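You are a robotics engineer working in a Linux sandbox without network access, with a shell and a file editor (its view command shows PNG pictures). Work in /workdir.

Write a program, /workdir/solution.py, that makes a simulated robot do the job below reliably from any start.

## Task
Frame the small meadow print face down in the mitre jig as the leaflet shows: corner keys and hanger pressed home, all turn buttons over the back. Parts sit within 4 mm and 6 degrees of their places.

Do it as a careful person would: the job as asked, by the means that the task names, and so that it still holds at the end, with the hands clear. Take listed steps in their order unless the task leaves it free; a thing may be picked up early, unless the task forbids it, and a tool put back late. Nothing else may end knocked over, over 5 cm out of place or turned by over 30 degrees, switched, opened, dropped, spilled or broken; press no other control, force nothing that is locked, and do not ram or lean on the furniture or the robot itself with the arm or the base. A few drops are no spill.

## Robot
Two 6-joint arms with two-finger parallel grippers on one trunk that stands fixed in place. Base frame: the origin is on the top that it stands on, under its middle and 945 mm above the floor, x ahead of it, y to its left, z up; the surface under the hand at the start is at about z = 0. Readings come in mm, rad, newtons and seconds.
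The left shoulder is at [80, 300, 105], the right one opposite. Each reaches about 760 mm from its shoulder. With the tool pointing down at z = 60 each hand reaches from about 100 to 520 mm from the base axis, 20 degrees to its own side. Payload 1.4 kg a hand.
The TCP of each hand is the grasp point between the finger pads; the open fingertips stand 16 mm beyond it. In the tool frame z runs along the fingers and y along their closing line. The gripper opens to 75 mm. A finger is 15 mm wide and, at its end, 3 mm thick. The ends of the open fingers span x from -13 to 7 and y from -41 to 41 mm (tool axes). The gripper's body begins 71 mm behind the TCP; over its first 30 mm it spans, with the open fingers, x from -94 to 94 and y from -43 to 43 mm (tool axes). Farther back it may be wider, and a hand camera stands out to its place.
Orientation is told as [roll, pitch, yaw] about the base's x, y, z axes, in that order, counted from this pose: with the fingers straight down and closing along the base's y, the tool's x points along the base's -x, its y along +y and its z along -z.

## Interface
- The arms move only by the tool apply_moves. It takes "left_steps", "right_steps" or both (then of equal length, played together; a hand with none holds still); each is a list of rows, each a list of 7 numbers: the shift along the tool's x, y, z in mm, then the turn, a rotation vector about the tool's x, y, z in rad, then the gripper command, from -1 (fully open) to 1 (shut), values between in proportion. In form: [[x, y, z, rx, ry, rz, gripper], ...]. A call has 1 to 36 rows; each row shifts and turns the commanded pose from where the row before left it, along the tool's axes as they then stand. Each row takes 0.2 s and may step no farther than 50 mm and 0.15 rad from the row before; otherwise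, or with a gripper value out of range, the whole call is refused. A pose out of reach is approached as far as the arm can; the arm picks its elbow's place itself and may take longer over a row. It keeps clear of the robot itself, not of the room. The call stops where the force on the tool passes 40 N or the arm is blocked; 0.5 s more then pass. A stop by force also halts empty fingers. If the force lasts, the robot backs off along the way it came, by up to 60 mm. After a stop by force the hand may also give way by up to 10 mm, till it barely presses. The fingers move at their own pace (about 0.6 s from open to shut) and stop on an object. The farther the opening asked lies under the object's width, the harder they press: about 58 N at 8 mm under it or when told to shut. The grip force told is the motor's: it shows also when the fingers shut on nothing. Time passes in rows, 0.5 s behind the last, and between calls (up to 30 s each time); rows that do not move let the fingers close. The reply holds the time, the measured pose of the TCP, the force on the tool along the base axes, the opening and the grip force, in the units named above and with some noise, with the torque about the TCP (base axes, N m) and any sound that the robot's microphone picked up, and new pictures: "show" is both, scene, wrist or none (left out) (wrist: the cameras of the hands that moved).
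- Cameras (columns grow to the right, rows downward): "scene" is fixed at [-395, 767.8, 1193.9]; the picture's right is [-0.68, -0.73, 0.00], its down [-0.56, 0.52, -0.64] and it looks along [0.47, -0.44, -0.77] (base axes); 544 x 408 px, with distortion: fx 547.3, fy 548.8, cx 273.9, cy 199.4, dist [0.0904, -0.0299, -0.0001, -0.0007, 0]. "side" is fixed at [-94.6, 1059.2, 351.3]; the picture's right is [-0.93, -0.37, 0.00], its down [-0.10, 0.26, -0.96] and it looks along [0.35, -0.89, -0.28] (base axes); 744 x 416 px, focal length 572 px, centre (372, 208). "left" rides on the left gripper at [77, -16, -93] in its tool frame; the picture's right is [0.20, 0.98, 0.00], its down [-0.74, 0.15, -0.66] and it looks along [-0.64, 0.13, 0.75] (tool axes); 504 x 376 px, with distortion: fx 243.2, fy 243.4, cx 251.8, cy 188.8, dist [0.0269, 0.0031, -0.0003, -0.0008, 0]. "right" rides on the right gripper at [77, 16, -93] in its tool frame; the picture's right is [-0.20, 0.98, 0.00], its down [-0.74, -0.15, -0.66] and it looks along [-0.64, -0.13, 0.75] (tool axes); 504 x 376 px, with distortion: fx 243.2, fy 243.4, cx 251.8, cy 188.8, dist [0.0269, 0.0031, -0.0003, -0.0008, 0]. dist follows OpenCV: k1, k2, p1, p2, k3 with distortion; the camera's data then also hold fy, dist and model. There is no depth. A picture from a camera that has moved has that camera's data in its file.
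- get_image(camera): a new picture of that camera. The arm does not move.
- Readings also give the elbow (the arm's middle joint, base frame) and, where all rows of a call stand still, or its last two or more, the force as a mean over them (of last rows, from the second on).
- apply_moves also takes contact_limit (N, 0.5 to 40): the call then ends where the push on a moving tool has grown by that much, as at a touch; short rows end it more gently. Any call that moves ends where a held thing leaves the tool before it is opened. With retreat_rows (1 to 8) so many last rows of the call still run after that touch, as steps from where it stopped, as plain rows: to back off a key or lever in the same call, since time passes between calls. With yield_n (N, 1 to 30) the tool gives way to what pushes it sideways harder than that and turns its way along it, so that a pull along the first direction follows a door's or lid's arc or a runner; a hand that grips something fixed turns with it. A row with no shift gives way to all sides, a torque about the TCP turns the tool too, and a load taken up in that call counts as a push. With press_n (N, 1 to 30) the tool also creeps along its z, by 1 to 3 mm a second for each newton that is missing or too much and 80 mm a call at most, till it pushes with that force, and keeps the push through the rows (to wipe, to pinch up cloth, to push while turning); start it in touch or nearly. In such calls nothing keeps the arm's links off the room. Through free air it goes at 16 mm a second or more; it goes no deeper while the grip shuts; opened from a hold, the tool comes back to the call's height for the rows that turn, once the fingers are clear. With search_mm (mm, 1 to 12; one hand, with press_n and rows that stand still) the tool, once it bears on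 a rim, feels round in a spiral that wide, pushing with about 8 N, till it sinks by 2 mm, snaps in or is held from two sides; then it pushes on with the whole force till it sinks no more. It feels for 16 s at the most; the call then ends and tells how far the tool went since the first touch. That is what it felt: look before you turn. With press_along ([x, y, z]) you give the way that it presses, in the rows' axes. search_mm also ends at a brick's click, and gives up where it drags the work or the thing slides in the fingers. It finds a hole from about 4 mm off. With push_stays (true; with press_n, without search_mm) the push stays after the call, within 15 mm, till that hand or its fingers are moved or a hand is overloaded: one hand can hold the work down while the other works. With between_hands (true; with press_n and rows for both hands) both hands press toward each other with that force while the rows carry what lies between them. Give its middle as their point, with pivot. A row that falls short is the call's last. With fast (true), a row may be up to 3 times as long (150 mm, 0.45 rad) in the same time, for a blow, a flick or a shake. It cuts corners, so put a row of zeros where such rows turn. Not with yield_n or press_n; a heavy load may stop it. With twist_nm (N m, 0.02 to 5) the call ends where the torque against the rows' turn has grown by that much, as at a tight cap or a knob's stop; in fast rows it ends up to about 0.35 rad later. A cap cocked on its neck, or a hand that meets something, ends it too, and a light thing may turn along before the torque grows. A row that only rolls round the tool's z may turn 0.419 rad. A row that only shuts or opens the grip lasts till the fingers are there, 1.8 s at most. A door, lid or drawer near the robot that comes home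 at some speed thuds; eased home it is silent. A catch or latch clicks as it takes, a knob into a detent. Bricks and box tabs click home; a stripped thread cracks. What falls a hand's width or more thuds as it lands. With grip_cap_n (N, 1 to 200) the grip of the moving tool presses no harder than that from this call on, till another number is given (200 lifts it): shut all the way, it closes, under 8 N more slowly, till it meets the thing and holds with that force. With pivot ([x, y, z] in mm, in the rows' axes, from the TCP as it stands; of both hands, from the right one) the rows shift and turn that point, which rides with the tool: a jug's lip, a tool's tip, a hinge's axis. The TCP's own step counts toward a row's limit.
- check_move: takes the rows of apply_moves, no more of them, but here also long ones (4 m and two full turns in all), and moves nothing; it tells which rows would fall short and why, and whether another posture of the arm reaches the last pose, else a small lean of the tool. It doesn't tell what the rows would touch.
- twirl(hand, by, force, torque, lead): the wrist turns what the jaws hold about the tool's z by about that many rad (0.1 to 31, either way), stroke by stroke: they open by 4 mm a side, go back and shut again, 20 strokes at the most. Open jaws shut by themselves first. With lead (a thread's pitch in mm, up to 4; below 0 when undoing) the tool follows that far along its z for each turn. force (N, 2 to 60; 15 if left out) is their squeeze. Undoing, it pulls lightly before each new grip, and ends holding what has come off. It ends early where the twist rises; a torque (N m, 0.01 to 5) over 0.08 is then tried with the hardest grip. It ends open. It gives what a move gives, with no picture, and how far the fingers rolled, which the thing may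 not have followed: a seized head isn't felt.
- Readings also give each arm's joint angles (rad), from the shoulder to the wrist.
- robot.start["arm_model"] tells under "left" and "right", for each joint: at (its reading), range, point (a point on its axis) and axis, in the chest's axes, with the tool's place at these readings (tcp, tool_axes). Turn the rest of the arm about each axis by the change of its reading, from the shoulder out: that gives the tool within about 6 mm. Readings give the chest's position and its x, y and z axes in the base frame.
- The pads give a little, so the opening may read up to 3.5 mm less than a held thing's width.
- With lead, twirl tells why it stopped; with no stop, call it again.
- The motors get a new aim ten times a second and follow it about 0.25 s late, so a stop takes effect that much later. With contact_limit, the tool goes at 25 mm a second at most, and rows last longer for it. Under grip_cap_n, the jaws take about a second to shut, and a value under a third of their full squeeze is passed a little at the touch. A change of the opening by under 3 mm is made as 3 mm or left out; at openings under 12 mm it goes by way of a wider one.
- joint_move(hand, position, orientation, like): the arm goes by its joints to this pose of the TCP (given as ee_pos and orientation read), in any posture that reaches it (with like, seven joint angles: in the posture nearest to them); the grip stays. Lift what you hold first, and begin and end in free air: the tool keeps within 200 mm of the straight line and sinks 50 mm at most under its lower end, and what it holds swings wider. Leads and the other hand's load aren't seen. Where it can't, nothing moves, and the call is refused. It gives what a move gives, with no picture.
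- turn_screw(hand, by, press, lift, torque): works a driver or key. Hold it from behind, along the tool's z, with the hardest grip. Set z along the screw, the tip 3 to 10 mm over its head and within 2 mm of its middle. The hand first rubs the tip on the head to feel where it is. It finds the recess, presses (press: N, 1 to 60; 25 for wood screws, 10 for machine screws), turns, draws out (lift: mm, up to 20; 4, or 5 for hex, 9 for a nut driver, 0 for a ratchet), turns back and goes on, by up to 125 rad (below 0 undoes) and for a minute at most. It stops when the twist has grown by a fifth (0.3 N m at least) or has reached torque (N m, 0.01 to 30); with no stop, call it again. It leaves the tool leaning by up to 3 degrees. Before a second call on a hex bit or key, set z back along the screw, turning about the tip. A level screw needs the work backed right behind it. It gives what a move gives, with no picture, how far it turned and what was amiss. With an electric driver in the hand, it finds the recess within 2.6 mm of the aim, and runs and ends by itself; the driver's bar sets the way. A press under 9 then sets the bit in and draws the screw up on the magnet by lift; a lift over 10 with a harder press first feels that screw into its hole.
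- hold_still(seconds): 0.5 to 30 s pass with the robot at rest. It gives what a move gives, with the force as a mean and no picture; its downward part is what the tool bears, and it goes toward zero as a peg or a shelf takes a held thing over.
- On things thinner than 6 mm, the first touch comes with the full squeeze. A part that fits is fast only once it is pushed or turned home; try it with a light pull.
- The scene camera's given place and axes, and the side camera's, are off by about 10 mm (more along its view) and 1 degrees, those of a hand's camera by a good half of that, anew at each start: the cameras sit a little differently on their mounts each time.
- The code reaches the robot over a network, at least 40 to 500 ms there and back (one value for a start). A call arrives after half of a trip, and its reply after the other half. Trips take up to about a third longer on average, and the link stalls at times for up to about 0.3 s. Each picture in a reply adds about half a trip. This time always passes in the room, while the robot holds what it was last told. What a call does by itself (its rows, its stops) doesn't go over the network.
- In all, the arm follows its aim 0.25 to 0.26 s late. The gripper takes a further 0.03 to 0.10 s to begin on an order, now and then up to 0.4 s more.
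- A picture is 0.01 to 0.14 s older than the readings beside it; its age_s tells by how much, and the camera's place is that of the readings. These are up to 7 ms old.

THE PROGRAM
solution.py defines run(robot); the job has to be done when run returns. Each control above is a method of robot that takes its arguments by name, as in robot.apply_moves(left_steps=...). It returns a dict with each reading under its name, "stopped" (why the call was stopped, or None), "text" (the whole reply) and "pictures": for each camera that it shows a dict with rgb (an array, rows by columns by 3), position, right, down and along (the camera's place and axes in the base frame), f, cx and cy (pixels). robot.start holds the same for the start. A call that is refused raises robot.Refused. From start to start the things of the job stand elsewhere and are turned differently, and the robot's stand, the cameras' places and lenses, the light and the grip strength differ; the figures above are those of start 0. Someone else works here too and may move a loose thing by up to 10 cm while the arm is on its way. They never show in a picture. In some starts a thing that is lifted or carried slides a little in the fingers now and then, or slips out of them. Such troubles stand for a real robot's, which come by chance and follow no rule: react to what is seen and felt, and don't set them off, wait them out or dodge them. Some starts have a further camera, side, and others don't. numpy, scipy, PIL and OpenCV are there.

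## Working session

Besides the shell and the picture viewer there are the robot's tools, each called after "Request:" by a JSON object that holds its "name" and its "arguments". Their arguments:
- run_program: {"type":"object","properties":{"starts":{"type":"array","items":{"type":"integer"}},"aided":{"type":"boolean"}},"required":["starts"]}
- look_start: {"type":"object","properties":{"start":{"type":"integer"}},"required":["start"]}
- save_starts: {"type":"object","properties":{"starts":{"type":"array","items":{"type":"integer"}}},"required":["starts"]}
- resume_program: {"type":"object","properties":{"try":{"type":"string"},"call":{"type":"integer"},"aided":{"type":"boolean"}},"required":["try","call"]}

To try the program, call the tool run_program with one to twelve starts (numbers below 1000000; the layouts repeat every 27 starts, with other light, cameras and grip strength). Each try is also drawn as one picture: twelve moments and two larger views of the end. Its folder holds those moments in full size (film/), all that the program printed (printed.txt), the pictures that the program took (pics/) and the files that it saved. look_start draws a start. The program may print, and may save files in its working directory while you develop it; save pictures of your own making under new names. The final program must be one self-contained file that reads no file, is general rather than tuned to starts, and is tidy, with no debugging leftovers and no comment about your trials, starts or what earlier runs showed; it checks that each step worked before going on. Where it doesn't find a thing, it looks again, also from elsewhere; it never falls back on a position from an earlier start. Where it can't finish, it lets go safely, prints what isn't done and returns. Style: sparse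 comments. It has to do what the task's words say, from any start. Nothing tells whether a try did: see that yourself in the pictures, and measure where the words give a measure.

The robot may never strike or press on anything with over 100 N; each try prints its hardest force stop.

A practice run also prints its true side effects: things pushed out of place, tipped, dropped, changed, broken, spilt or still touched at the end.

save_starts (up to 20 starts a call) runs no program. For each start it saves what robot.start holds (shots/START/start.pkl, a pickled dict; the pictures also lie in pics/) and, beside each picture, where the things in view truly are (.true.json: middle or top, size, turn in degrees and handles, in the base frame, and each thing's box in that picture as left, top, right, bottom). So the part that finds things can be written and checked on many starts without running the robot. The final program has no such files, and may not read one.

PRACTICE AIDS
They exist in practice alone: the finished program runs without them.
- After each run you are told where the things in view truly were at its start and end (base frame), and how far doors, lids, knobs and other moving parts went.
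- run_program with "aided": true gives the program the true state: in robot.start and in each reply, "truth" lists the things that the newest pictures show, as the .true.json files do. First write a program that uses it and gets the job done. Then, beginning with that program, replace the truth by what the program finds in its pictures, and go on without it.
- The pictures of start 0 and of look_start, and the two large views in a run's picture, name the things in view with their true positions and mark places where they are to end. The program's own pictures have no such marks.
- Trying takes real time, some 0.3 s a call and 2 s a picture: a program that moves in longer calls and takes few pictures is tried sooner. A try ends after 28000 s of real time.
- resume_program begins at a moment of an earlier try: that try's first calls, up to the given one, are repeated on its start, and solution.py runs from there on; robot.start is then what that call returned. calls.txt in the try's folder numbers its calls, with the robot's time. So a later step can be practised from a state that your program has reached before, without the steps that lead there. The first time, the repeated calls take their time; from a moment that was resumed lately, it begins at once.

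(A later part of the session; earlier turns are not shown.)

View /workdir/runs/048_start118/film.png

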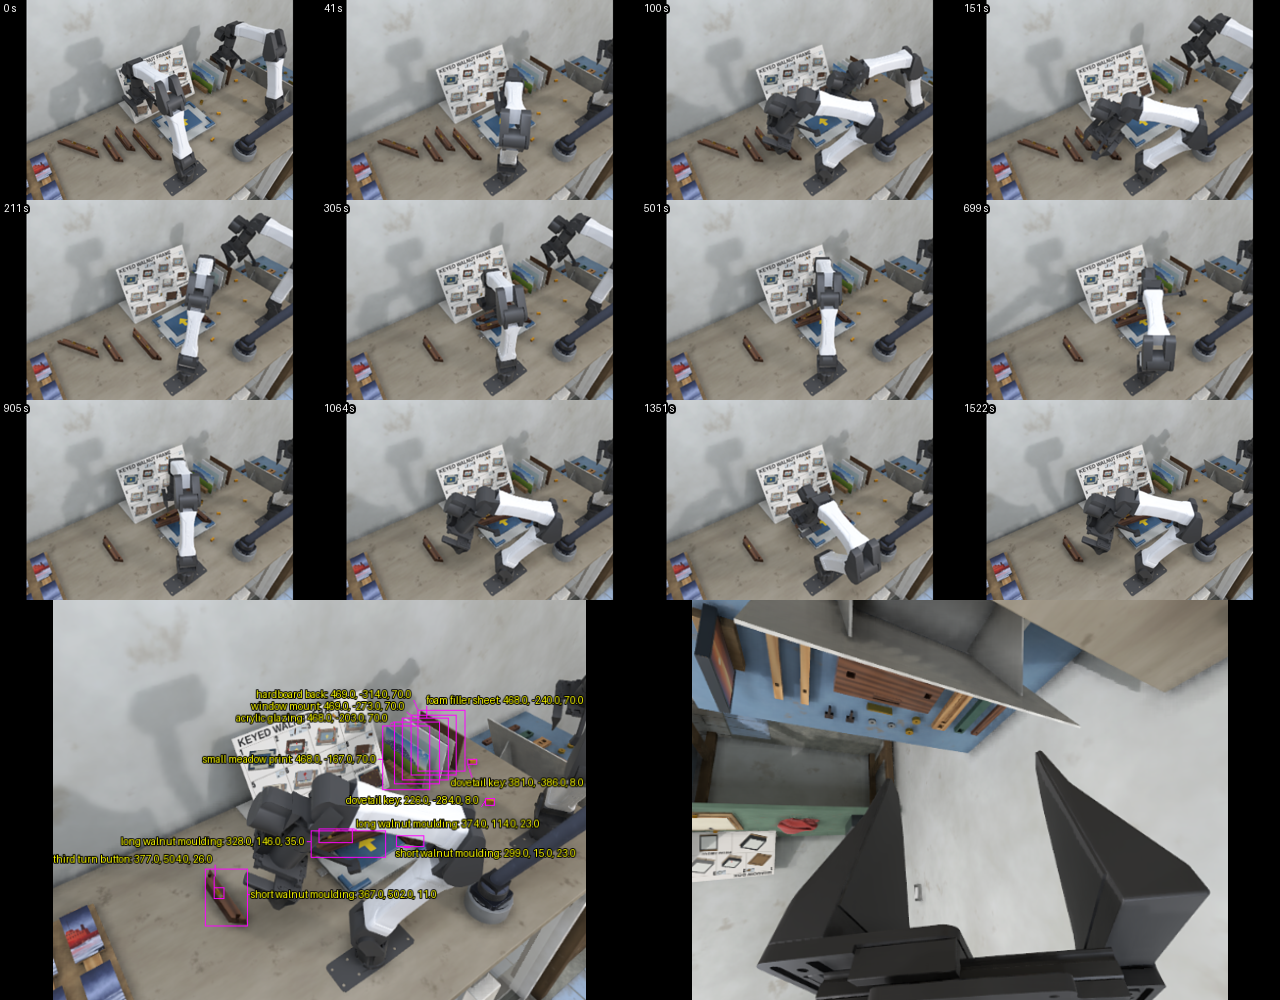

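```bash
cd /workdir && ls src && wc -l src/*.py && cat src/h_handling.py
```

```text
a_geometry.py
b_vision.py
c_kinematics.py
d_models.py
e_arm.py
f_job.py
g_things.py
h_handling.py
i_frame.py
j_sheets.py
k_finish.py
z_dev.py
   106 src/a_geometry.py
   300 src/b_vision.py
   102 src/c_kinematics.py
    78 src/d_models.py
   379 src/e_arm.py
   126 src/f_job.py
   188 src/g_things.py
   443 src/h_handling.py
    96 src/i_frame.py
   255 src/j_sheets.py
   125 src/k_finish.py
    62 src/z_dev.py
  2260 total
# ---------------------------------------------------------------- picking and placing

class Lost(Failed):
    """A part is not where it was."""


class Handler(Station):
    """Keeps track of the loose parts and carries them."""

    def __init__(self, robot):
        super().__init__(robot)
        self.things, self.rack, self.racked, self.floor, self.fallen = [], None, {}, PLATE_TOP, False

    def put(self, thing, T):
        thing.T = T
        self.obstacles[thing] = thing.box()
        if thing not in self.things:
            self.things.append(thing)

    def forget(self, thing):
        self.things.remove(thing)
        del self.obstacles[thing]

    def named(self, *names):
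        return [thing for thing in self.things if thing.kind.name in names]

    def scene(self, thing, T):
        """The thing's shape at T among whatever may hide it."""
        held = [arm.load for arm in self.arms]
        others = [(t.kind.shape, t.T) for t in self.things if t is not thing and t not in held and t.distance(T[:3, 3]) < 170]
        return thing.kind.shape.among(T, others + [(JIG, self.jig)] * bool(norm(T[:2, 3] - self.jig[:2, 3]) < 200))

    def level_at(self, p):
        x, y, _ = abs(app(inv(self.jig), p))
        if any(thing.placed and thing.distance([*p[:2], JIG_LEVEL + LIP]) < -3 for thing in self.named(*LENGTHS)):
            return JIG_LEVEL + DEPTH
        return JIG_LEVEL + self.floor if x < 60 and y < 86 else JIG_LEVEL if x < 108 and y < 135 else 0.

    def ground(self, pic, uv):
        """Height of the ground under a small brass part at this pixel; None where the brass belongs to something else."""
        fixed = [app(self.jig @ slot, (x, 2, 0)) for name, slot in SIDES.values() for x in PIVOTS[name]]
        fixed += [thing.T[:3, 3] for thing in self.named('key') if thing.placed]
        if norm((pic.on_level(uv, JIG_LEVEL + DEPTH + 3) - fixed)[:, :2], axis=1).min() < 21:
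            return None
        if self.floor == PLATE_TOP and norm((pic.on_level(uv, JIG_LEVEL + PLATE_TOP) - self.jig[:3, 3])[:2]) < 28:
            return None
        levels = JIG_LEVEL + DEPTH, JIG_LEVEL + self.floor, JIG_LEVEL
        level = next((z for z in levels if self.level_at(pic.on_level(uv, z + 7)) == z), 0.)
        ball = np.array([[*pic.on_level(uv, level + 7), 0]])
        return level if box_gaps(ball, [self.obstacles['leaflet'], self.obstacles['holder']]).min() > 0 else None

    def spot(self, pics, names):
        """Adds the parts of these sorts that are new in the pictures; gives the brass patches that it saw."""
        long = names[0] in LENGTHS
        patches = [] if long else [p for p in brass_patches(pics[-1], self.ground) if -20 < p[0] < 600 and abs(p[1] - self.jig[1, 3]) < 620]
        for thing in spot_mouldings(pics, self.jig, self.fallen) if long else filter(None, (spot_small(pics[-1], p) for p in patches)):
            rivals = [other for other in self.named(*(LENGTHS if long else SMALL)) if other.distance(thing.T[:3, 3]) < 9]
            free = box_gaps(np.array([[*thing.T[:3, 3], 0]]), [self.obstacles['holder']])[0] > 0
            if free and -20 < thing.T[0, 3] < 600 and all(not other.placed and other.score < thing.score for other in rivals):
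                for other in rivals:
                    self.forget(other)
                self.put(thing, thing.T)
        return patches

    def find_rack(self):
        self.racked = self.racked or {name: Thing(KINDS[name], None) for name in THICKNESS}
        x, y = (420, self.jig[1, 3] - 350) if self.rack is None else self.rack[:2, 3] - [25, 10]
        for aside, heading in (0, 0), (100, 15), (-100, -10), (0, 25), (0, -25), (200, 0), (-200, 0):
            fit = spot_rack(self.right.view(np.array([x, y + aside, 40.]), 340, heading, 15, 15), self.racked)
            if fit:
                say('rack', fit.share, fit.count, fit.T[:3, 3], yaw_of(fit.T))
                return self.set_rack(lying(fit.T, 0))
        if self.rack is None:
            raise Failed('the sheets were not found')

    def set_rack(self, T):
        self.rack = T
        self.obstacles.pop('unseen', None)
        self.obstacles['holder'] = box(T, -60, 60, -95, 95, 0, 26)
        for name, thing in self.racked.items():
            self.put(thing, T @ in_rack(name))
            self.obstacles[thing] = box(thing.T, *(thing.kind.extent + np.array([0, 5, -6, 6, -3, 3])))

    def vantages(self, arm, cells):
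        """Poses from which this arm's camera looks at the bench, each with how well it shows each cell."""
        pic, found = Picture(arm.picture.data, arm.mount, OPEN), []
        for _ in range(700):
            x, y, heading, tilt, roll, distance = self.random.uniform((80, -150, -115, -15, -35, 270), (480, 680, 115, 40, 35, 370))
            target = np.array([x, y * arm.side, 0])
            T = arm.viewpoint(target, distance, arm.heading_to(target) + heading, tilt, roll)
            q = arm.joints(T)
            if margin(q) > .05 and T[2, 3] > 150 and arm.clearance(q, OPEN, other=False) > 25:
                pic.T = T @ arm.mount
                rays = cells - pic.T[:3, 3]
                seen = pic.pixels(cells)[1] & ~covered(rays, moved(pose(-pic.T[:3, 3]), arm.balls(q)[LINKS]))
                if self.racked:
                    M, half = box(self.rack, -90, 90, -82, 78, 0, 134)
                    seen &= cast(np.c_[np.vstack([np.eye(3), -np.eye(3)]), -np.tile(half, 2)] @ M, pic.T[:3, 3], rays) > 1
                found.append((arm, T, seen * ramp(norm(rays, axis=1), 470, 380) * ramp(-rays[:, 2] / norm(rays, axis=1), .55, .75)))
        return found

    def close_look(self, p):
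        for arm in sorted(self.arms, key=lambda arm: abs(p[1] - 300 * arm.side)):
            with suppress(Failed):
                return [arm.view(p, 210)]
        return []

    def search(self, wanted, near, spread=230.):
        """Looks over the bench, first around a place, till the wanted number of each sort is known."""
        cells = np.array([(x, y, 10.) for x in range(20, 620, 25) for y in range(-690, 760, 25)])
        cells = cells[(abs(app(inv(self.jig), cells)[:, :2] - [400, 0]) > [270, 220]).any(1)]
        weight = np.exp(-.5 * (norm((cells - near)[:, :2], axis=1) / spread) ** 2) + .01
        pics, vantages, patches, followed = [], [], [], []
        while any(len(self.named(name)) < n for name, n in wanted.items()):
            if len(pics) == 28:
                raise Failed('not found: ' + ', '.join(name for name, n in wanted.items() if len(self.named(name)) < n))
            patches = [p for p in patches if all(thing.distance(p) > 14 for thing in self.named(*SMALL))
                       and all(norm(p - q) > 30 for q in followed)]
            if patches and len(followed) < len(pics) / 2:
                followed.append(min(patches, key=lambda p: norm(p - near)))
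                say('patch', followed[-1])
                pics += self.close_look(followed[-1])
            else:
                vantages = vantages or [v for arm in self.arms for v in self.vantages(arm, cells)]
                arm, T, seen = vantages.pop(int(np.argmax([v[2] @ weight for v in vantages])))
                arm.gap = OPEN
                arm.travel(T)
                pics.append(self.look(arm))
                weight *= 1 - .85 * seen
            patches += self.spot(pics[-6:], list(wanted))

    def look(self, arm):
        """A picture; if the jig is in it, it corrects the arm's idea of where it is."""
        pic = arm.look()
        if self.calibrated and norm(pic.T[:3, 3] - self.jig[:3, 3]) < 330:
            for holder in self.arms:
                if holder.load:
                    holder.load.T = holder.T @ holder.hold
            others = [(t.kind.shape, t.T) for t in self.things if t.distance(self.jig[:3, 3]) < 170]
            fit = Fit([pic], JIG.among(self.jig, others), self.jig, [.7, .7, .5, .1, .1, .12], (5, 3, 2, 2))
            say('anchor', fit.share, fit.count, tw(inv(self.jig) @ fit.T))
            if fit.share > .6 and fit.share * fit.count > 28:
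                arm.fix = self.jig @ inv(fit.T) @ arm.fix
                pic.T = arm.T @ arm.mount
        return pic

    def refit(self, thing, pics, slack=(5, 5, 1.2, .5, .5, 5)):
        starts, least = [thing.T @ shift(x) for x in (0, -4, 4, -9, 9)], .55
        if thing.kind.name == 'hanger':  # its two holes make it look much the same either way round
            starts, least = starts + [T @ shift(19) @ turn(z=180) for T in starts], .72
        fit = best_fit(pics, self.scene(thing, thing.T), starts, slack, (10, 7, 5, 3, 2))
        say('refit', fit.share, fit.count, tw(inv(thing.T) @ fit.T))
        return fit.T if fit.share > least and fit.count > 14 else None

    def grips(self, thing, T, among=None):
        """Cost of each grip, an arm and the number of a grasp, by which the thing can be taken or left at T."""
        costs, skip = {}, (thing, *self.beneath(T))
        for arm, i in itertools.product(self.arms, range(len(thing.kind.grasps))) if among is None else among:
            cost, G = thing.kind.grasps[i]
            q = arm.joints(T @ G)
            raised = q if margin(q) < .02 else arm.joints(arm.over(T @ G, 22))
            spare = min(margin(q), margin(raised))
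            if spare > .02:
                room = arm.clearance(q, thing.kind.width + 14, skip, False)
                if 1 < room < 12:
                    room = min(room, arm.clearance(raised, thing.kind.width + 14, skip, False))
                if room > 1:
                    costs[arm, i] = cost + .15 / min(spare, .3) + 18 / min(room, 9) - 1.5
        return costs

    def beneath(self, T):
        """The obstacles on which a thing at T may rest."""
        return 'low', 'bench', *('plate', 'jig', *(t for t in self.named(*THICKNESS) if t.placed)) * bool(T[2, 3] > JIG_LEVEL / 2)

    def rests(self, thing, on_plate):
        """Free places to change the grip at: on the jig's centre plate, or on the bench beside the jig."""
        if not on_plate:
            side = np.sign(thing.T[1, 3] - self.jig[1, 3])
            places = [flat(x, side * y, -JIG_LEVEL, yaw) for x in (-60, 10) for y in (200, 270, 340) for yaw in range(0, 360, 20)]
        elif thing.kind.name in LENGTHS:
            places = [flat(0, y, PLATE_TOP, yaw) for y in (0, 12, 24, 38, -24) for yaw in range(0, 360, 15)]
        else:
            places = [flat(x, y, self.floor, yaw) for x, y in ((0, 55), (0, -55), (-30, -45), (-30, 45)) for yaw in range(0, 360, 30)]
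        skip = thing, *self.beneath(self.jig @ places[0])
        boxes = [b for name, b in self.obstacles.items() if name not in skip]
        return [self.jig @ T for T in places if box_gaps(moved(self.jig @ T, thing.kind.balls), boxes).min() > (4 if on_plate else 15)]

    def plan(self, thing, goal, failed):
        """Cost, grip and end of the first carry on the best way to the goal, and whether it is the last."""
        starts = {grip: cost + 6 * failed[grip] for grip, cost in self.grips(thing, thing.T).items()}
        exact = list(itertools.product(self.arms, range(thing.kind.exact)))
        starts = {grip: cost for grip, cost in starts.items() if grip in exact or cost < min(starts.values()) + 2}
        onward, rests = {}, []

        def offer(T, grips, extra, last):
            for grip, cost in grips.items():
                if grip not in onward or cost + extra < onward[grip][0]:
                    onward[grip] = cost + extra, T, last

        def best(grips):
            ways = [(cost + onward[grip][0], grip, *onward[grip][1:]) for grip, cost in grips.items() if grip in onward]
            return min(ways, key=lambda way: way[0], default=(np.inf, None, None, False))

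        for angle in thing.kind.turns:
            offer(goal @ turn(z=angle), self.grips(thing, goal @ turn(z=angle), exact), 0, True)
        for on_plate, any_grip, enough in (True, False, 12), (False, False, 25), (True, True, 999), (False, True, 999):
            if not starts or best(starts)[0] < enough:
                break
            among = list(dict.fromkeys([*starts, *(exact if any_grip else onward)]))
            rests += [(T, self.grips(thing, T, among)) for T in self.rests(thing, on_plate)]
            for T, grips in rests * 2:
                offer(T, grips, 7 + best(grips)[0], False)
        return best(starts)

    def pick(self, arm, thing, i):
        """Looks again from close by and grips; False if the thing lies elsewhere now."""
        kind, G = thing.kind, thing.kind.grasps[i][1]
        hover = arm.above(thing.T @ G, 60)
        arm.gap = OPEN if arm.room(hover, OPEN) > 8 else kind.width + 15
        arm.travel(hover)
        for height in (16,) if kind.name in LENGTHS else (20, 16):
            T = self.refit(thing, [self.look(arm)])
            if T is None:
                raise Lost(f'the {kind.name} is gone')
            distance, angle = apart(T, thing.T)
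            level = self.level_at(T[:3, 3])
            self.put(thing, lying(T, (T[2, 3] + level) / 2) if abs(T[2, 3] - level) < 4 and T[2, 2] > np.cos(rad(2)) else T)
            if distance > 9 or angle > 12:
                return False
            goal = thing.T @ G
            if arm.gap == OPEN:
                arm.fingers(kind.width + 15)
            arm.move(arm.over(goal, height))
        arm.settle(arm.over(goal, 16), 1.5, 3, 1.5, tries=4)
        arm.move(goal)
        arm.settle(goal, 1, 1, 1.5, tries=4)
        if apart(arm.T, goal)[0] < 3.5:
            hold = inv(arm.T) @ thing.T
            arm.fingers(0)
            say('grip', arm.opening, tw(inv(goal) @ arm.T))
            if (-4.5 < arm.opening - kind.width < 2) if i < kind.exact else (5 < arm.opening < 26):
                arm.load, arm.hold = thing, squared(hold, G)
                arm.lift(65)
                return True
            arm.fingers(kind.width + 15)
        arm.lift(60)
        raise Lost(f'the {kind.name} was missed')

    def check_hold(self, arm):
        """Measures how the load sits in the fingers; gives the picture."""
        thing = arm.load
        if arm.opening < thing.kind.width / 4:
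            raise Slipped(f'the {thing.kind.name} slipped out')
        pic = self.look(arm)
        T, hand = arm.T @ arm.hold, inv(arm.hold)
        pads = T @ flat(*app(hand, (0, 0, TIP - 4)), yaw_of(hand @ turn(z=90)) + 90)
        shape, firm = Shape().join(thing.kind.shape, inv(pads) @ T), thing.kind.name == 'key'
        spin = 1.5 if thing.kind.name == 'hanger' else .2
        fit = best_fit([pic], shape, [pads @ shift(x) for x in (0, -3, 3)], [2, .2, .35 if firm else .8, .2, .2 if firm else .6, spin], good=.9)
        if fit.share < .75:
            tilts = (0,) if firm else (0, -10, 10, -20, 20)
            starts = [pads @ shift(z=z) @ turn(y=a) for a in tilts for z in (-2, -5, -8)]
            slid = best_fit([pic], shape, starts, [1.5, .2, 3, .2, 1 if firm else 8, spin], (11, 7, 5, 3, 2))
            x, _, z = app(inv(pads), slid.T[:3, 3])
            fit = slid if slid.share > fit.share + .08 and abs(x) < 4 and -11 < z < 2.5 else fit
        say('hold', fit.share, fit.count, tw(inv(pads) @ fit.T))
        if fit.share > .5:
            arm.hold = inv(arm.T) @ fit.T @ inv(pads) @ T
        return pic

    def let_go(self, arm, T):
        thing = arm.load
        arm.fingers(thing.kind.width + 11)
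        arm.load = None
        self.put(thing, T)

    def bear(self, arm, T, across=None, **tolerances):
        """Takes the load straight to this pose, closely if a tolerance is given; gives its offset from it."""
        arm.move(T @ inv(arm.hold), 8)
        if across:
            arm.settle(T @ inv(arm.hold), across, point=arm.hold[:3, 3], **tolerances)
        return self.offset(arm, T)

    def offset(self, arm, T):
        error = inv(T) @ arm.T @ arm.hold
        say('offset', tw(error), arm.force)
        return error[:3, 3]

    def stand_back(self, arm, thing):
        """Rises from a thing that was let go, and looks from two sides how it lies."""
        arm.lift(25)
        arm.gap = OPEN
        arm.lift(35)
        pics, middle = [self.look(arm)], thing.T[:3, 3]
        heading = yaw_of(arm.T @ pose(R=DOWN))
        heading += 75 * np.sign(wrap(arm.heading_to(middle) - heading))
        pics.append(arm.view(middle, 150 + thing.kind.extent[1] / 2, heading, 10))
        T = self.refit(thing, pics, (3, 3, 3, 3, 3, 3))
        if T is None:
            raise Lost(f'the {thing.kind.name} is not where it was put')
        self.put(thing, T)

    def point_at(self, at):
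        """Brings the shut fingertips of the better placed hand over a point; gives the arm and its pose on the point."""
        options = []
        for arm, aside, pitch in itertools.product(self.arms, (0, 35, -35), (0, 15, 30)):
            T = grasp(*at, arm.heading_to(at) + aside, pitch)
            spare = min(margin(arm.joints(shift(z=z) @ T)) for z in (-30, 40))
            if spare > .05:
                options.append((10 * min(spare, .25) + min(arm.room(shift(z=30) @ T, 0), 20) / 5 - pitch / 15 - abs(aside) / 60, arm, T))
        if not options:
            raise Failed('the frame is out of reach')
        _, arm, T = max(options, key=lambda option: option[0])
        arm.gap = OPEN
        arm.travel(shift(z=40) @ T)
        self.look(arm)
        arm.fingers(0)
        return arm, T

    def roll_over(self, thing):
        """Topples a moulding that lies on its side towards its face, with the fingertips on its highest edge."""
        def ridge(T):
            return max(app(T, [(0, -15, 6), (0, 15, 6)]), key=lambda p: p[2])

        arm, tool = self.point_at(ridge(thing.T))
        T = self.refit(thing, [arm.picture])
        if T is not None:
            tool[:3, 3] += ridge(T) - ridge(thing.T)
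            way = -T[:3, 2] * [1, 1, 0] / norm(T[:2, 2])
            arm.move(shift(z=5) @ tool, 8)
            arm.settle(shift(z=5) @ tool, 1.2, 2, 2, tries=4)
            arm.move(shift(z=-4) @ tool, 3)
            say('ridge', tw(inv(tool) @ arm.T), arm.force)
            arm.move(pose(34 * way - 7 * UP) @ tool, 3)
            say('rolled', tw(inv(tool) @ arm.T), arm.force)
            arm.lift(45)

    def set_down(self, arm, goal):
        thing = arm.load
        self.bear(arm, shift(z=7) @ goal, 1.5, height=3, angle=1.5, tries=3)
        self.bear(arm, shift(z=-1.5) @ goal)
        self.let_go(arm, lying(arm.T @ arm.hold, goal[2, 3]))
        arm.lift(40)

    def carry(self, arm, goal):
        arm.travel(arm.above(goal @ inv(arm.hold), 45))
        self.check_hold(arm)

    def put_aside(self, arm):
        """Sets the load down at the nearest free place that the arm reaches with it as it is held."""
        thing = arm.load
        for T in sorted(self.rests(thing, True) + self.rests(thing, False), key=lambda T: sum(apart(T, arm.T @ arm.hold))):
            tool = T @ inv(arm.hold)
            if min(margin(arm.joints(shift(z=z) @ tool)) for z in (0, 30)) > .08 and arm.room(tool, thing.kind.width + 12, self.beneath(T)) > 3:
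                self.carry(arm, T)
                return self.set_down(arm, T)
        raise Failed(f'there is no place for the {thing.kind.name}')

    def recover(self, arm, thing, trouble):
        """Frees the hand after a mishap; gives the place where the thing is likeliest to be."""
        try:
            if isinstance(trouble, (Lost, Slipped)):
                raise trouble
            if not arm.load:
                arm.fingers(max(arm.gap, thing.kind.width + 11))
            arm.other.park()
            if arm.clearance(arm.q, other=False) < 5:
                with suppress(Short):
                    arm.lift(35)
            if arm.load:
                self.put_aside(arm)
        except (Lost, Slipped):
            self.forget(thing)
            if arm.load:
                thing.T, arm.load, self.fallen = arm.T, None, True
        return thing.T[:3, 3]

    def next_carry(self, goals, failed):
        """The first goal to which a way is known, the part for it, and the way."""
        for k, (name, goal) in enumerate(goals):
            loose = [thing for thing in self.named(name) if not thing.placed]
            loose = [thing for thing in loose if thing.distance(goal[:3, 3]) < 10] or loose
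            way, thing = min(((self.plan(thing, goal, failed), thing) for thing in loose), key=lambda pair: pair[0][0])
            if way[0] < np.inf:
                say('plan', name, thing.T[:3, 3], way[0], way[1][0].name, way[1][1], way[2][:3, 3], yaw_of(way[2]), way[3])
                return k, thing, way[1:]

    def fit_all(self, goals, fit_in, near):
        """Brings a part of the named sort to each goal, where fit_in sets it in and tells whether that worked."""
        wanted, failed, spread = Counter(name for name, _ in goals), Counter(), 230.
        for _ in range(8 + 4 * len(goals)):
            self.search(wanted, near, spread)
            tipped = next((thing for thing in self.named(*wanted) if thing.T[2, 2] < .7), None)
            if tipped:
                self.roll_over(tipped)
                self.forget(tipped)
                near, spread = tipped.T[:3, 3], 60.
                continue
            found = self.next_carry(goals, failed)
            if not found:
                say('TROUBLE no way', [(t.kind.name, t.T[:3, 3]) for t in self.named(*wanted) if not t.placed])
                failed['no way'] += 1
                if failed['no way'] > 2:
                    break
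                for thing in [thing for thing in self.named(*wanted) if not thing.placed]:
                    self.forget(thing)
                continue
            k, thing, ((arm, i), T, last) = found
            home = self.snapped = False
            try:
                if self.pick(arm, thing, i):
                    self.carry(arm, T)
                    if last:
                        home = fit_in(arm, T)
                        failed[arm, i] += 1
                        say('home' if home else 'TROUBLE not home')
                    else:
                        self.set_down(arm, T)
                        if i >= thing.kind.exact:
                            self.forget(thing)
                            near, spread = T[:3, 3], 60.
            except Failed as trouble:
                say('TROUBLE', trouble)
                failed[arm, i] += 1
                if self.snapped:  # it is fast by now, and must not be lifted again
                    arm.load, home = None, True
                near, spread = self.recover(arm, thing, trouble), 90.
                if home:
                    self.put(thing, T)
            if home:
                thing.placed, failed = True, Counter()
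                del goals[k]
                if not goals:
                    return
        raise Failed(f'a {goals[0][0]} could not be fitted')


def squared(hold, G):
    """How a thing sits once the pads have centred and aligned it: only the shifts and the turn in their plane remain."""
    v = untwist(hold @ G)
    return twist(v * [1, 0, 1, 0, 1, 0]) @ inv(G)
```

```bash
cd /workdir && cat src/g_things.py && cat tools/lib.py tools/ed.py build.sh
```

```text
# ---------------------------------------------------------------- finding the loose parts

class Kind:
    """A sort of part: its looks, its extent, and its grasps; the rough ones only get it out of a tight spot."""

    def __init__(self, name, shape, extent, balls, width, grasps, rough=(), turns=(0,)):
        self.name, self.shape, self.extent, self.balls, self.width, self.turns = name, shape, extent, balls, width, turns
        self.grasps, self.exact = [*grasps, *rough], len(grasps)


class Thing:
    def __init__(self, kind, T, score=0.):
        self.kind, self.T, self.score, self.placed = kind, T, score, False

    def box(self):
        return box(self.T, *self.kind.extent)

    def distance(self, p):
        return box_gaps(np.array([[*p, 0]]), [self.box()])[0]


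def grasp(x, y, z, heading, pitch, roll=0.):
    """Tool pose on a part, with the fingers' lowest corner at height z."""
    return downward((x, y, z + 5.7 * abs(np.sin(rad(pitch)))), heading, pitch) @ turn(x=roll) @ shift(z=-TIP)


def rough_grasps(z):
    return [(2 + abs(pitch) / 15 + 3 * (heading % 90 > 0), grasp(0, 0, z, heading, pitch))
            for heading in range(0, 360, 18) for pitch in (0, 18, 35, 50, -20)]


def moulding_kind(name):
    half = LENGTHS[name] / 2
    balls = np.vstack([beads([(14 - half, 0, 11), (half - 14, 0, 11)], 15, 14), beads([(3 - half, -12, 11), (half - 3, -12, 11)], 5, 60)])
    grasps = [(abs(x) / 20 + (pitch / 14) ** 2, grasp(x, -3, 10.5, heading, pitch))
              for x in (0, 22, -22, 40, -40) for heading in (0, 180) for pitch in (0, 12, 25, 40, -10)]
    rough = [(4 + abs(x) / 30 + pitch / 15 + abs(roll) / 5, grasp(x, -3, 9, heading, pitch, roll))
             for x in (half - 27, 0, 27 - half) for heading in (0, 180) for pitch in (0, 20, 35, 46) for roll in (0, 16, -16)]
    return Kind(name, MOULDINGS[name], (-half, half, -15, 15, 0, DEPTH), balls, 24., grasps, rough)


def edge_grasp(name, x, y, direction):
    """Tool pose that pinches a sheet at this point of its edge, the fingers pointing this way in its plane."""
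    return flat(x, y, THICKNESS[name] / 2, direction) @ pose(R=np.array([[0., 0, 1], [-1, 0, 0], [0, -1, 0]])) @ shift(z=BITE - TIP)


def sheet_kind(name):
    w, h = SHEET
    outline = ring(rect(-w, w, -h, h, 6), 1)
    balls = np.vstack([beads(outline + outline[:1], 8, 20), beads([(0, -45, 1), (0, 45, 1)], 8, 50)])
    grasps = [(abs(y + 35) / 40 + pitch / 15 + max(0, 2 * pitch + .6 * y - 35) / 3, edge_grasp(name, w, y, 180 + pitch))
              for y in (-76, -62, -35, -22) for pitch in (0, 12, 22, 30, 38, 44, 50)]
    return Kind(name, SHEETS[name], (-w, w, -h, h, 0, THICKNESS[name]), balls, THICKNESS[name], grasps)


BITE = 17.
SMALL = 'key', 'hanger'
KINDS = {name: moulding_kind(name) for name in LENGTHS} | {name: sheet_kind(name) for name in THICKNESS}
KINDS['key'] = Kind('key', KEY, (-10, 10, -6, 6, 0, 16), beads([(-5, 0, 7), (5, 0, 7)], 7, 10), 20.,
                    [(abs(pitch) / 10, grasp(0, 0, 8, heading, pitch)) for heading in (90, -90) for pitch in (0, 10, 22, 35, -10)],
                    rough_grasps(6), (0, 180))
KINDS['hanger'] = Kind('hanger', HANGER, (-9, 28, -9, 9, 0, 9), beads([(0, 0, 7), (20, 0, 7)], 8, 10), 18.,
                       [((pitch / 10) ** 2, grasp(0, 0, 1, 0, pitch)) for pitch in (0, 10, 20, 30, -10)], rough_grasps(3))


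def lying(T, level):
    return flat(T[0, 3], T[1, 3], level, yaw_of(T))


def resting(shape, roll):
    """Pose of a shape that lies on the ground, rolled by this angle."""
    points = app(turn(x=roll), shape.edges[:, 0])
    body = points[shape.kinds == shape.kinds[0]]
    return shift(0, -(body[:, 1].min() + body[:, 1].max()) / 2, -points[:, 2].min()) @ turn(x=roll)


def spot_mouldings(pics, jig, fallen, cell=2.5):
    """Mouldings in these pictures: a match of their footprints in a view from above, then of their outlines."""
    X, Y = np.meshgrid(np.arange(-40, 660, cell), np.arange(-720, 880, cell), indexing='ij')
    on_jig = (abs(app(inv(jig), np.stack([X, Y, X * 0], -1))[..., :2]) < [108, 135]).all(-1)
    level, total, count = on_jig * (JIG_LEVEL + PLATE_TOP), np.zeros(X.shape), np.zeros(X.shape)
    for pic in pics:
        seen = np.minimum(*[pic.read('solid', np.stack([X, Y, level + z], -1)) for z in (3, 18)])
        weight = ~np.isnan(seen) / (1 + (np.hypot(X - pic.T[0, 3], Y - pic.T[1, 3]) / 200) ** 4)
        total, count = total + weight * np.nan_to_num(seen - .5), count + weight
    top = (total / (count + .01)).astype(np.float32)
    u, v = np.meshgrid(*[np.arange(-56, 57) * cell] * 2, indexing='ij')
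    guesses = []
    for name, length in LENGTHS.items():
        scores = []
        for yaw in rad(np.arange(0, 180, 4)):
            along, across = abs(u * np.cos(yaw) + v * np.sin(yaw)) - length / 2, abs(v * np.cos(yaw) - u * np.sin(yaw))
            parts = (along < -20) & (across < 9), (along < -20) & (across > 18) & (across < 26), (along > 0) & (along < 18) & (across < 12)
            kernel = sum(w * part / part.sum() for w, part in zip((1.2, -.5, -.3), parts))
            scores.append(cv2.filter2D(top, -1, kernel.astype(np.float32), borderType=cv2.BORDER_CONSTANT))
        best, yaws = np.max(scores, 0), np.argmax(scores, 0) * 4.
        for i, j in np.argwhere((best > .42) & (best == cv2.dilate(best, np.ones((9, 9))))):
            guesses.append((best[i, j], KINDS[name], flat(X[i, j], Y[i, j], level[i, j], yaws[i, j])))
    found = []
    for _, kind, T in sorted(guesses, key=lambda g: -g[0])[:24]:
        if any(thing.distance(T[:3, 3]) < 3 for thing in found):
            continue
        others = [(thing.kind.shape, thing.T) for thing in found]
        near = sorted((pic for pic in pics if pic.pixels(app(T, [(x, 0, 10) for x in (-80, -40, 0, 40, 80)]))[1].sum() > 1),
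                      key=lambda pic: norm(pic.T[:3, 3] - T[:3, 3]))[:3]
        lies = [shift(y=3)] + [resting(kind.shape, roll) for roll in (90, 142, -113) if fallen]
        for slack in [(6, 4, 6)] if T[2, 3] else [(1, .5, .5), (6, 4, 6)][:1 + fallen]:
            fit = max((Fit(near, kind.shape.among(S, others), S, [10, 5, *slack, 4], (10, 6, 4, 2))
                       for lie in lies for S in (T @ lie, T @ turn(z=180) @ lie)), key=lambda fit: fit.share)
            fit = best_fit(near, kind.shape.among(fit.T, others), [fit.T @ shift(x) for x in (0, 6, -6)], [5, 2, *slack, 1], good=.7)
            if fit.share > .62:
                break
        beyond = app(fit.T, [[(a * (kind.extent[1] + 6), -6, z) for z in (2, 11, 20)] for a in (1, -1)])
        if fit.share > .5 and fit.count > 60 and np.any([pic.read('solid', beyond) < .2 for pic in pics], (0, 2)).all():
            found.append(Thing(kind, fit.T if T[2, 3] or fallen else lying(fit.T, 0), fit.share * fit.count ** .5))
    return found


def brass_patches(pic, ground):
    """Middles of the brass-coloured patches that are about as large as a key or a hanger."""
    for blob in pic.blobs('brass', 25):
        level = ground(pic, blob.mean(0))
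        if level is not None:
            middle = pic.on_level(blob.mean(0), level + 7)
            distance = norm(middle - pic.T[:3, 3])
            if distance < 560 and 80 < len(blob) * (distance / pic.f[0]) ** 2 / norm(pic.ray(blob.mean(0))) ** 3 < 1000:
                yield middle


def spot_small(pic, middle):
    """The key or hanger that makes this patch, by its silhouette; None if neither does."""
    level, r = middle[2] - 7, int(30 * pic.f[0] / app(inv(pic.T), middle)[2])
    uv = (pic.pixels(middle[None])[0].round() + np.stack(np.meshgrid(*[np.arange(-r, r + 1, 1 + r // 25)] * 2), -1)).reshape(-1, 2)
    uv = uv[(uv >= 0).all(1) & (uv < pic.size).all(1)]
    uv = uv[grab(pic.hidden, uv) < .5]
    labels = grab(cv2.connectedComponents((pic.maps['brass'] > .5).astype(np.uint8))[1].astype(np.float32), uv)
    close = norm(uv - pic.pixels(middle[None])[0], axis=1) < .35 * r
    D, brass = pic.ray(uv), np.isin(labels, labels[close]) & (labels > 0)
    guesses = []
    for kind in KINDS['key'], KINDS['hanger']:
        for yaw in range(0, 360 // len(kind.turns), 12):
            T = flat(middle[0], middle[1], level, yaw) @ shift(-np.mean(kind.extent[:2]) * .7)
            inside = kind.shape.seen_material(inv(pic.T) @ T, D) != 'none'
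            guesses.append(((inside & brass).sum() / ((inside | brass).sum() + 1), kind, T))
    fits = [(Fit([pic], kind.shape, T, [4, 4, .5, .5, .5, 12], (5, 3, 2, 2)), kind)
            for overlap, kind, T in sorted(guesses, key=lambda g: -g[0])[:5] if overlap > .5]
    if fits:
        fit, kind = max(fits, key=lambda f: f[0].share)
        if fit.share > .7 and fit.count > 14:
            return Thing(kind, lying(fit.T, level), fit.share * fit.count ** .5)


def rack_shape(names):
    shape = Shape().join(HOLDER)
    for name in set(names) - {'glazing'}:
        shape.join(SHEETS[name], in_rack(name))
    return shape


def spot_rack(pic, names):
    """Fit of the rack with these sheets in it, from the best match of its brown parts."""
    shape, best, guesses = rack_shape(names), None, []
    for blob in sorted(pic.blobs('solid', 350), key=len, reverse=True):
        guess = pic.on_level(blob.mean(0), 35)
        if 200 < guess[0] < 640 and all(norm(guess - other) > 110 for other in guesses):
            guesses.append(guess)
    for guess in guesses[:2]:
        middle, r = pic.pixels(np.array([[*guess[:2], 50.]]))[0][0], int(190 * pic.f[0] / norm(pic.T[:3, 3] - guess))
        uv = (middle + np.stack(np.meshgrid(*[np.arange(-r, r, max(3, r // 22))] * 2), -1)).reshape(-1, 2)
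        uv = uv[(uv >= 0).all(1) & (uv < pic.size).all(1)]
        uv = uv[grab(pic.hidden, uv) < .5] if len(uv) else uv
        if len(uv) < 200:
            continue
        D, brown = pic.ray(uv), grab(pic.maps['solid'], uv)

        def score(v):
            seen = shape.seen_material(inv(pic.T) @ flat(v[0], v[1], 0, v[2]), D)
            return np.where((seen == 'holder') | (seen == 'back'), brown - .45, -.2 * brown * (seen != 'none')).sum()

        starts = [np.array([guess[0] + x, guess[1] + y, yaw]) for x in (-50, 0, 50) for y in range(-90, 91, 18) for yaw in (-30, -15, 0, 15, 30)]
        for v in sorted(starts, key=score)[-3:]:
            for step in 16, 8, 8, 4, 4, 2:
                v = max((v + np.array(d) * [1.5, .7, .5] * step for d in itertools.product((0, -1, 1), repeat=3)), key=score)
            fit = Fit([pic], shape, flat(v[0], v[1], 0, v[2]), [6, 6, 2, .4, .4, 3], (9, 6, 4, 3, 2))
            best = fit if best is None or fit.count * fit.share > best.count * best.share else best
    return best if best and best.share > .55 and best.count > 150 else None


import glob,pickle,sys,json,time
sys.path[:0]=['/workdir/tools']
for _f in sorted(glob.glob('/workdir/src/[a-y]_*.py')): exec(compile(open(_f).read(),_f,'exec'))
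np.set_printoptions(precision=2, suppress=True, linewidth=170)
from show import grid
def overlay(pic,items=(),scale=2,gamma=.8,box=None,flip=True,rgb=None,text=''):
    src=np.clip(pic.im if rgb is None else rgb,0,255)
    im=cv2.resize((255*(src[:,:,::-1]/255)**gamma).astype(np.uint8),None,fx=scale,fy=scale,interpolation=cv2.INTER_CUBIC)
    for shape,T in items:
        uv=shape.outline(pic,inv(pic.T)@T,gap=3/scale*1.5)[1] if isinstance(shape,Shape) else pic.pixels(app(T,shape))[0]
        for u in (uv+.5)*scale-.5:
            if 0<=u[0]<im.shape[1]-1 and 0<=u[1]<im.shape[0]-1: im[int(u[1]+.5),int(u[0]+.5)]=(0,255,0)
    if box is not None:
        if len(box)==2:
            c=pic.pixels(np.array([box[0]],float))[0][0]; h=box[1]; c=np.clip(c,h,pic.size-h); box=[c[0]-h,c[1]-h,c[0]+h,c[1]+h]
        b=(np.array(box)*scale).astype(int); im=im[b[1]:b[3],b[0]:b[2]]
    im=np.ascontiguousarray(im[::-1,::-1] if flip else im)
    if text: cv2.putText(im,str(text),(4,18),0,.6,(0,0,255),2)
    return im
def mapview(pic):
    m=pic.maps; return (m['blue'][...,None]*[0,0,255]+m['yellow'][...,None]*[255,255,0]+m['wood'][...,None]*[200,0,0]+m['finger'][...,None]*[0,110,0]+pic.hidden[...,None]*[40,40,40]).astype(np.float32)
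def qof(r,c): return joints_for(1 if c=='left' else -1,pose(r[c+'_ee_pos'],Rotation.from_euler('xyz',r[c+'_orientation']).as_matrix()@DOWN))
def oldpics(run,cal='006_start4'):
    xs,Jg,mounts,_=pickle.load(open('/workdir/tmp/cal.pkl','rb'))[cal]; L=pickle.load(open(f'/workdir/runs/{run}/log.pkl','rb')); out={}
    for i,r in enumerate(L):
        for c,d in r.get('pictures',{}).items():
            sd=1 if c=='left' else -1; q=qof(r,c)
            out[i]=Picture(d,mounts[sd],r[c+'_opening'],Calibration(sd,xs[sd]).pose(q,np.clip((q-qof(L[i-1],c))/.002,-1,1))@mounts[sd])
    return out,Jg
def rectify(pic,T,x0,x1,y0,y1,res,gamma=.7,ticks=5):
    X,Y=np.meshgrid(np.arange(x0,x1,res),np.arange(y1,y0,-res)); uv=pic.pixels(app(T,np.stack([X,Y,0*X],-1)))[0].astype(np.float32)
    im=cv2.remap(pic.im,uv[...,0],uv[...,1],cv2.INTER_CUBIC); im=(255*(np.clip(im[:,:,::-1],0,255)/255)**gamma).astype(np.uint8)
    if ticks:
        for x in np.arange(np.ceil(x0/ticks)*ticks,x1,ticks):
            for y in np.arange(np.ceil(y0/ticks)*ticks,y1,ticks): cv2.circle(im,(int((x-x0)/res+.5),int((y1-y)/res+.5)),2 if x==0 or y==0 else 1,(0,255,0),-1)
    return im
def shapefit(make,P,names,views,reaches=(4,3,2,2),slack=(3,3,3,2,2,2),sig=2.):
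    """views: [pics,T]; make(P) must keep its edges in order."""
    P=np.array(P,float); sig=np.ones(len(P))*sig
    for reach in reaches:
        S=make(P); dE=[(make(P+e*.01).edges-S.edges)/.01 for e in np.eye(len(P))]; A=np.diag(1/sig**2); B=np.zeros(len(P)); al=[]
        for v in views:
            v[1]=Fit(v[0],S,v[1],slack,(reach,reach)).T; T=v[1]; Js=[];Jp=[];R=[]
            for pic in v[0]:
                C=inv(pic.T)@T; X,uv,N,k=S.outline(pic,C,2.); k=S.kinds[k]
                if not len(X): continue
                ok,at=find_edges(pic,uv,N,k,reach); X,N,at=X[ok],N[ok],at[ok]
                a=S.edges[:,0]; d=S.edges[:,1]-a; t=np.clip(((X[:,None]-a)*d).sum(2)/(d*d).sum(1),0,1); i=norm(a+t[...,None]*d-X[:,None],axis=2).argmin(1); t=t[np.arange(len(i)),i][:,None]
                f=lambda C,X:((pic.project(app(C,X))-at)*N).sum(1); r=f(C,X); R.append(r)
                Jp.append(np.stack([(f(C@twist(e*1e-4),X)-r)/1e-4 for e in np.eye(6)],1)); Js.append(np.stack([(f(C,X+.01*(D[i,0]*(1-t)+D[i,1]*t))-r)/.01 for D in dE],1))
            if not R: continue
            r=np.concatenate(R); w=np.sqrt(1/(1+(r/(reach/4))**2))[:,None]; Jp=np.vstack(Jp)*w; Js=np.vstack(Js)*w; s=np.r_[slack[:3],rad(slack[3:])]+1e-6
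            Hp=Jp.T@Jp+np.diag(1/s**2); K=Js.T@Jp@np.linalg.inv(Hp); A+=Js.T@Js-K@Jp.T@Js; B+=Js.T@(r*w[:,0])-K@Jp.T@(r*w[:,0]); al.append(r)
        P=P-np.linalg.solve(A,B); al=np.concatenate(al)
    print(len(al),'med',np.median(abs(al)).round(3),dict(zip(names.split(),P.round(2).tolist())),'sd',np.sqrt(np.diag(np.linalg.inv(A))).round(2))
    return P
def rundir(run):
    import os
    return f'/workdir/runs/{run}' if os.path.isdir(f'/workdir/runs/{run}') else sorted(glob.glob(f'/workdir/runs/{run}*'))[0]
def loadpics(run):
    run=rundir(run); out={}
    class Lazy(dict):
        def __getitem__(s,i):
            n,side,d,m,o,T,q,way=dict.__getitem__(s,i); d=dict(d); d['rgb']=cv2.imdecode(d['rgb'],1); p=Picture(d,m,o,T); p.side,p.q,p.way,p.data=side,q,way,d; return p
    out=Lazy()
    with open(run+'/pics.pkl','rb') as f:
        while True:
            try: x=pickle.load(f); out[x[0]]=x
            except EOFError: return out
def loadjob(run,k=-1):
    p=sorted(glob.glob(rundir(run)+'/ck_*.pkl'),key=lambda p:float(p.split('ck_')[1][:-4]))[k]
    u=pickle.Unpickler(open(p,'rb')); u.persistent_load=lambda k:KINDS[k[1]] if isinstance(k,tuple) else globals().get(k); return u.load()[0]
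def sheet(run,idx,scale=.8,cols=4,gamma=.8,out='/workdir/tmp/a.png'):
    P=loadpics(run); grid([overlay(P[i],scale=scale,gamma=gamma,text=i) for i in idx if i in P],cols,out)
def truth(start):
    out=[]
    for f in glob.glob(f'/workdir/shots/{start if start<30 else start%27}/pics/*.true.json'):
        t=json.load(open(f))
        for x in (t if isinstance(t,list) else t['things']):
            k=x.get('centre')
            if not any(y['name']==x['name'] and y.get('centre')==k for y in out): out.append(x)
    return out
def rehide(p,job):
    a=job.left if p.side>0 else job.right
    for x in job.arms: x.load=None
    p.hide(a.balls(p.q)[-14:]); return p
def near_truth(t,start):
    c=app(t.T,(np.mean(t.kind.extent[:2]),0,0)); b=min((x for x in truth(start) if 'size' in x),key=lambda x:norm(np.array(x['centre'][:2])-c[:2]))
    return b['name'],(c[:2]-b['centre'][:2]).round(1),round(wrap(yaw_of(t.T)-b['yaw']),1)
class _Keep: pass
say=lambda *a:None
tw=lambda T: (untwist(T)*[1,1,1,57.3,57.3,57.3]).round(2)
checkpoint=say
def edgeview(p,shape,T,reach,box,scale=4,gamma=.6):
    X,uv,N,k=shape.outline(p,inv(p.T)@T); ok,at=find_edges(p,uv,N,shape.kinds[k],reach)
    im=overlay(p,[],scale=scale,gamma=gamma,flip=False)
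    for u,a,o in zip(uv,at,ok):
        u=((u+.5)*scale).astype(int); a=((a+.5)*scale).astype(int)
        cv2.circle(im,tuple(u),1,(0,255,0) if o else (255,0,255),-1)
        if o: cv2.line(im,tuple(u),tuple(a),(0,0,255),1)
    b=np.array(box)*scale
    return np.ascontiguousarray(im[b[1]:b[3],b[0]:b[2]][::-1,::-1])
def sub(f,a,b,n=1):
    f='/workdir/src/'+f if '/' not in f else f
    s=open(f).read(); assert s.count(a)>=1,(f,a); assert n==0 or s.count(a)==n,(f,a,s.count(a)); open(f,'w').write(s.replace(a,b))
def between(f,a,b,new):
    """replaces from a (inclusive) up to b (exclusive; None: the end)"""
    f='/workdir/src/'+f if '/' not in f else f
    s=open(f).read(); assert s.count(a)==1,(f,a,s.count(a)); i=s.index(a); j=len(s) if b is None else s.index(b,i+1); open(f,'w').write(s[:i]+new+s[j:])
#!/bin/bash
# build.sh [experiment]
cd /workdir
if [ -n "$1" ]; then cat src/[a-y]_*.py src/z_dev.py "$1" > solution.py; else cat src/[a-y]_*.py > solution.py; fi
python -m py_compile solution.py && wc -l solution.py
```

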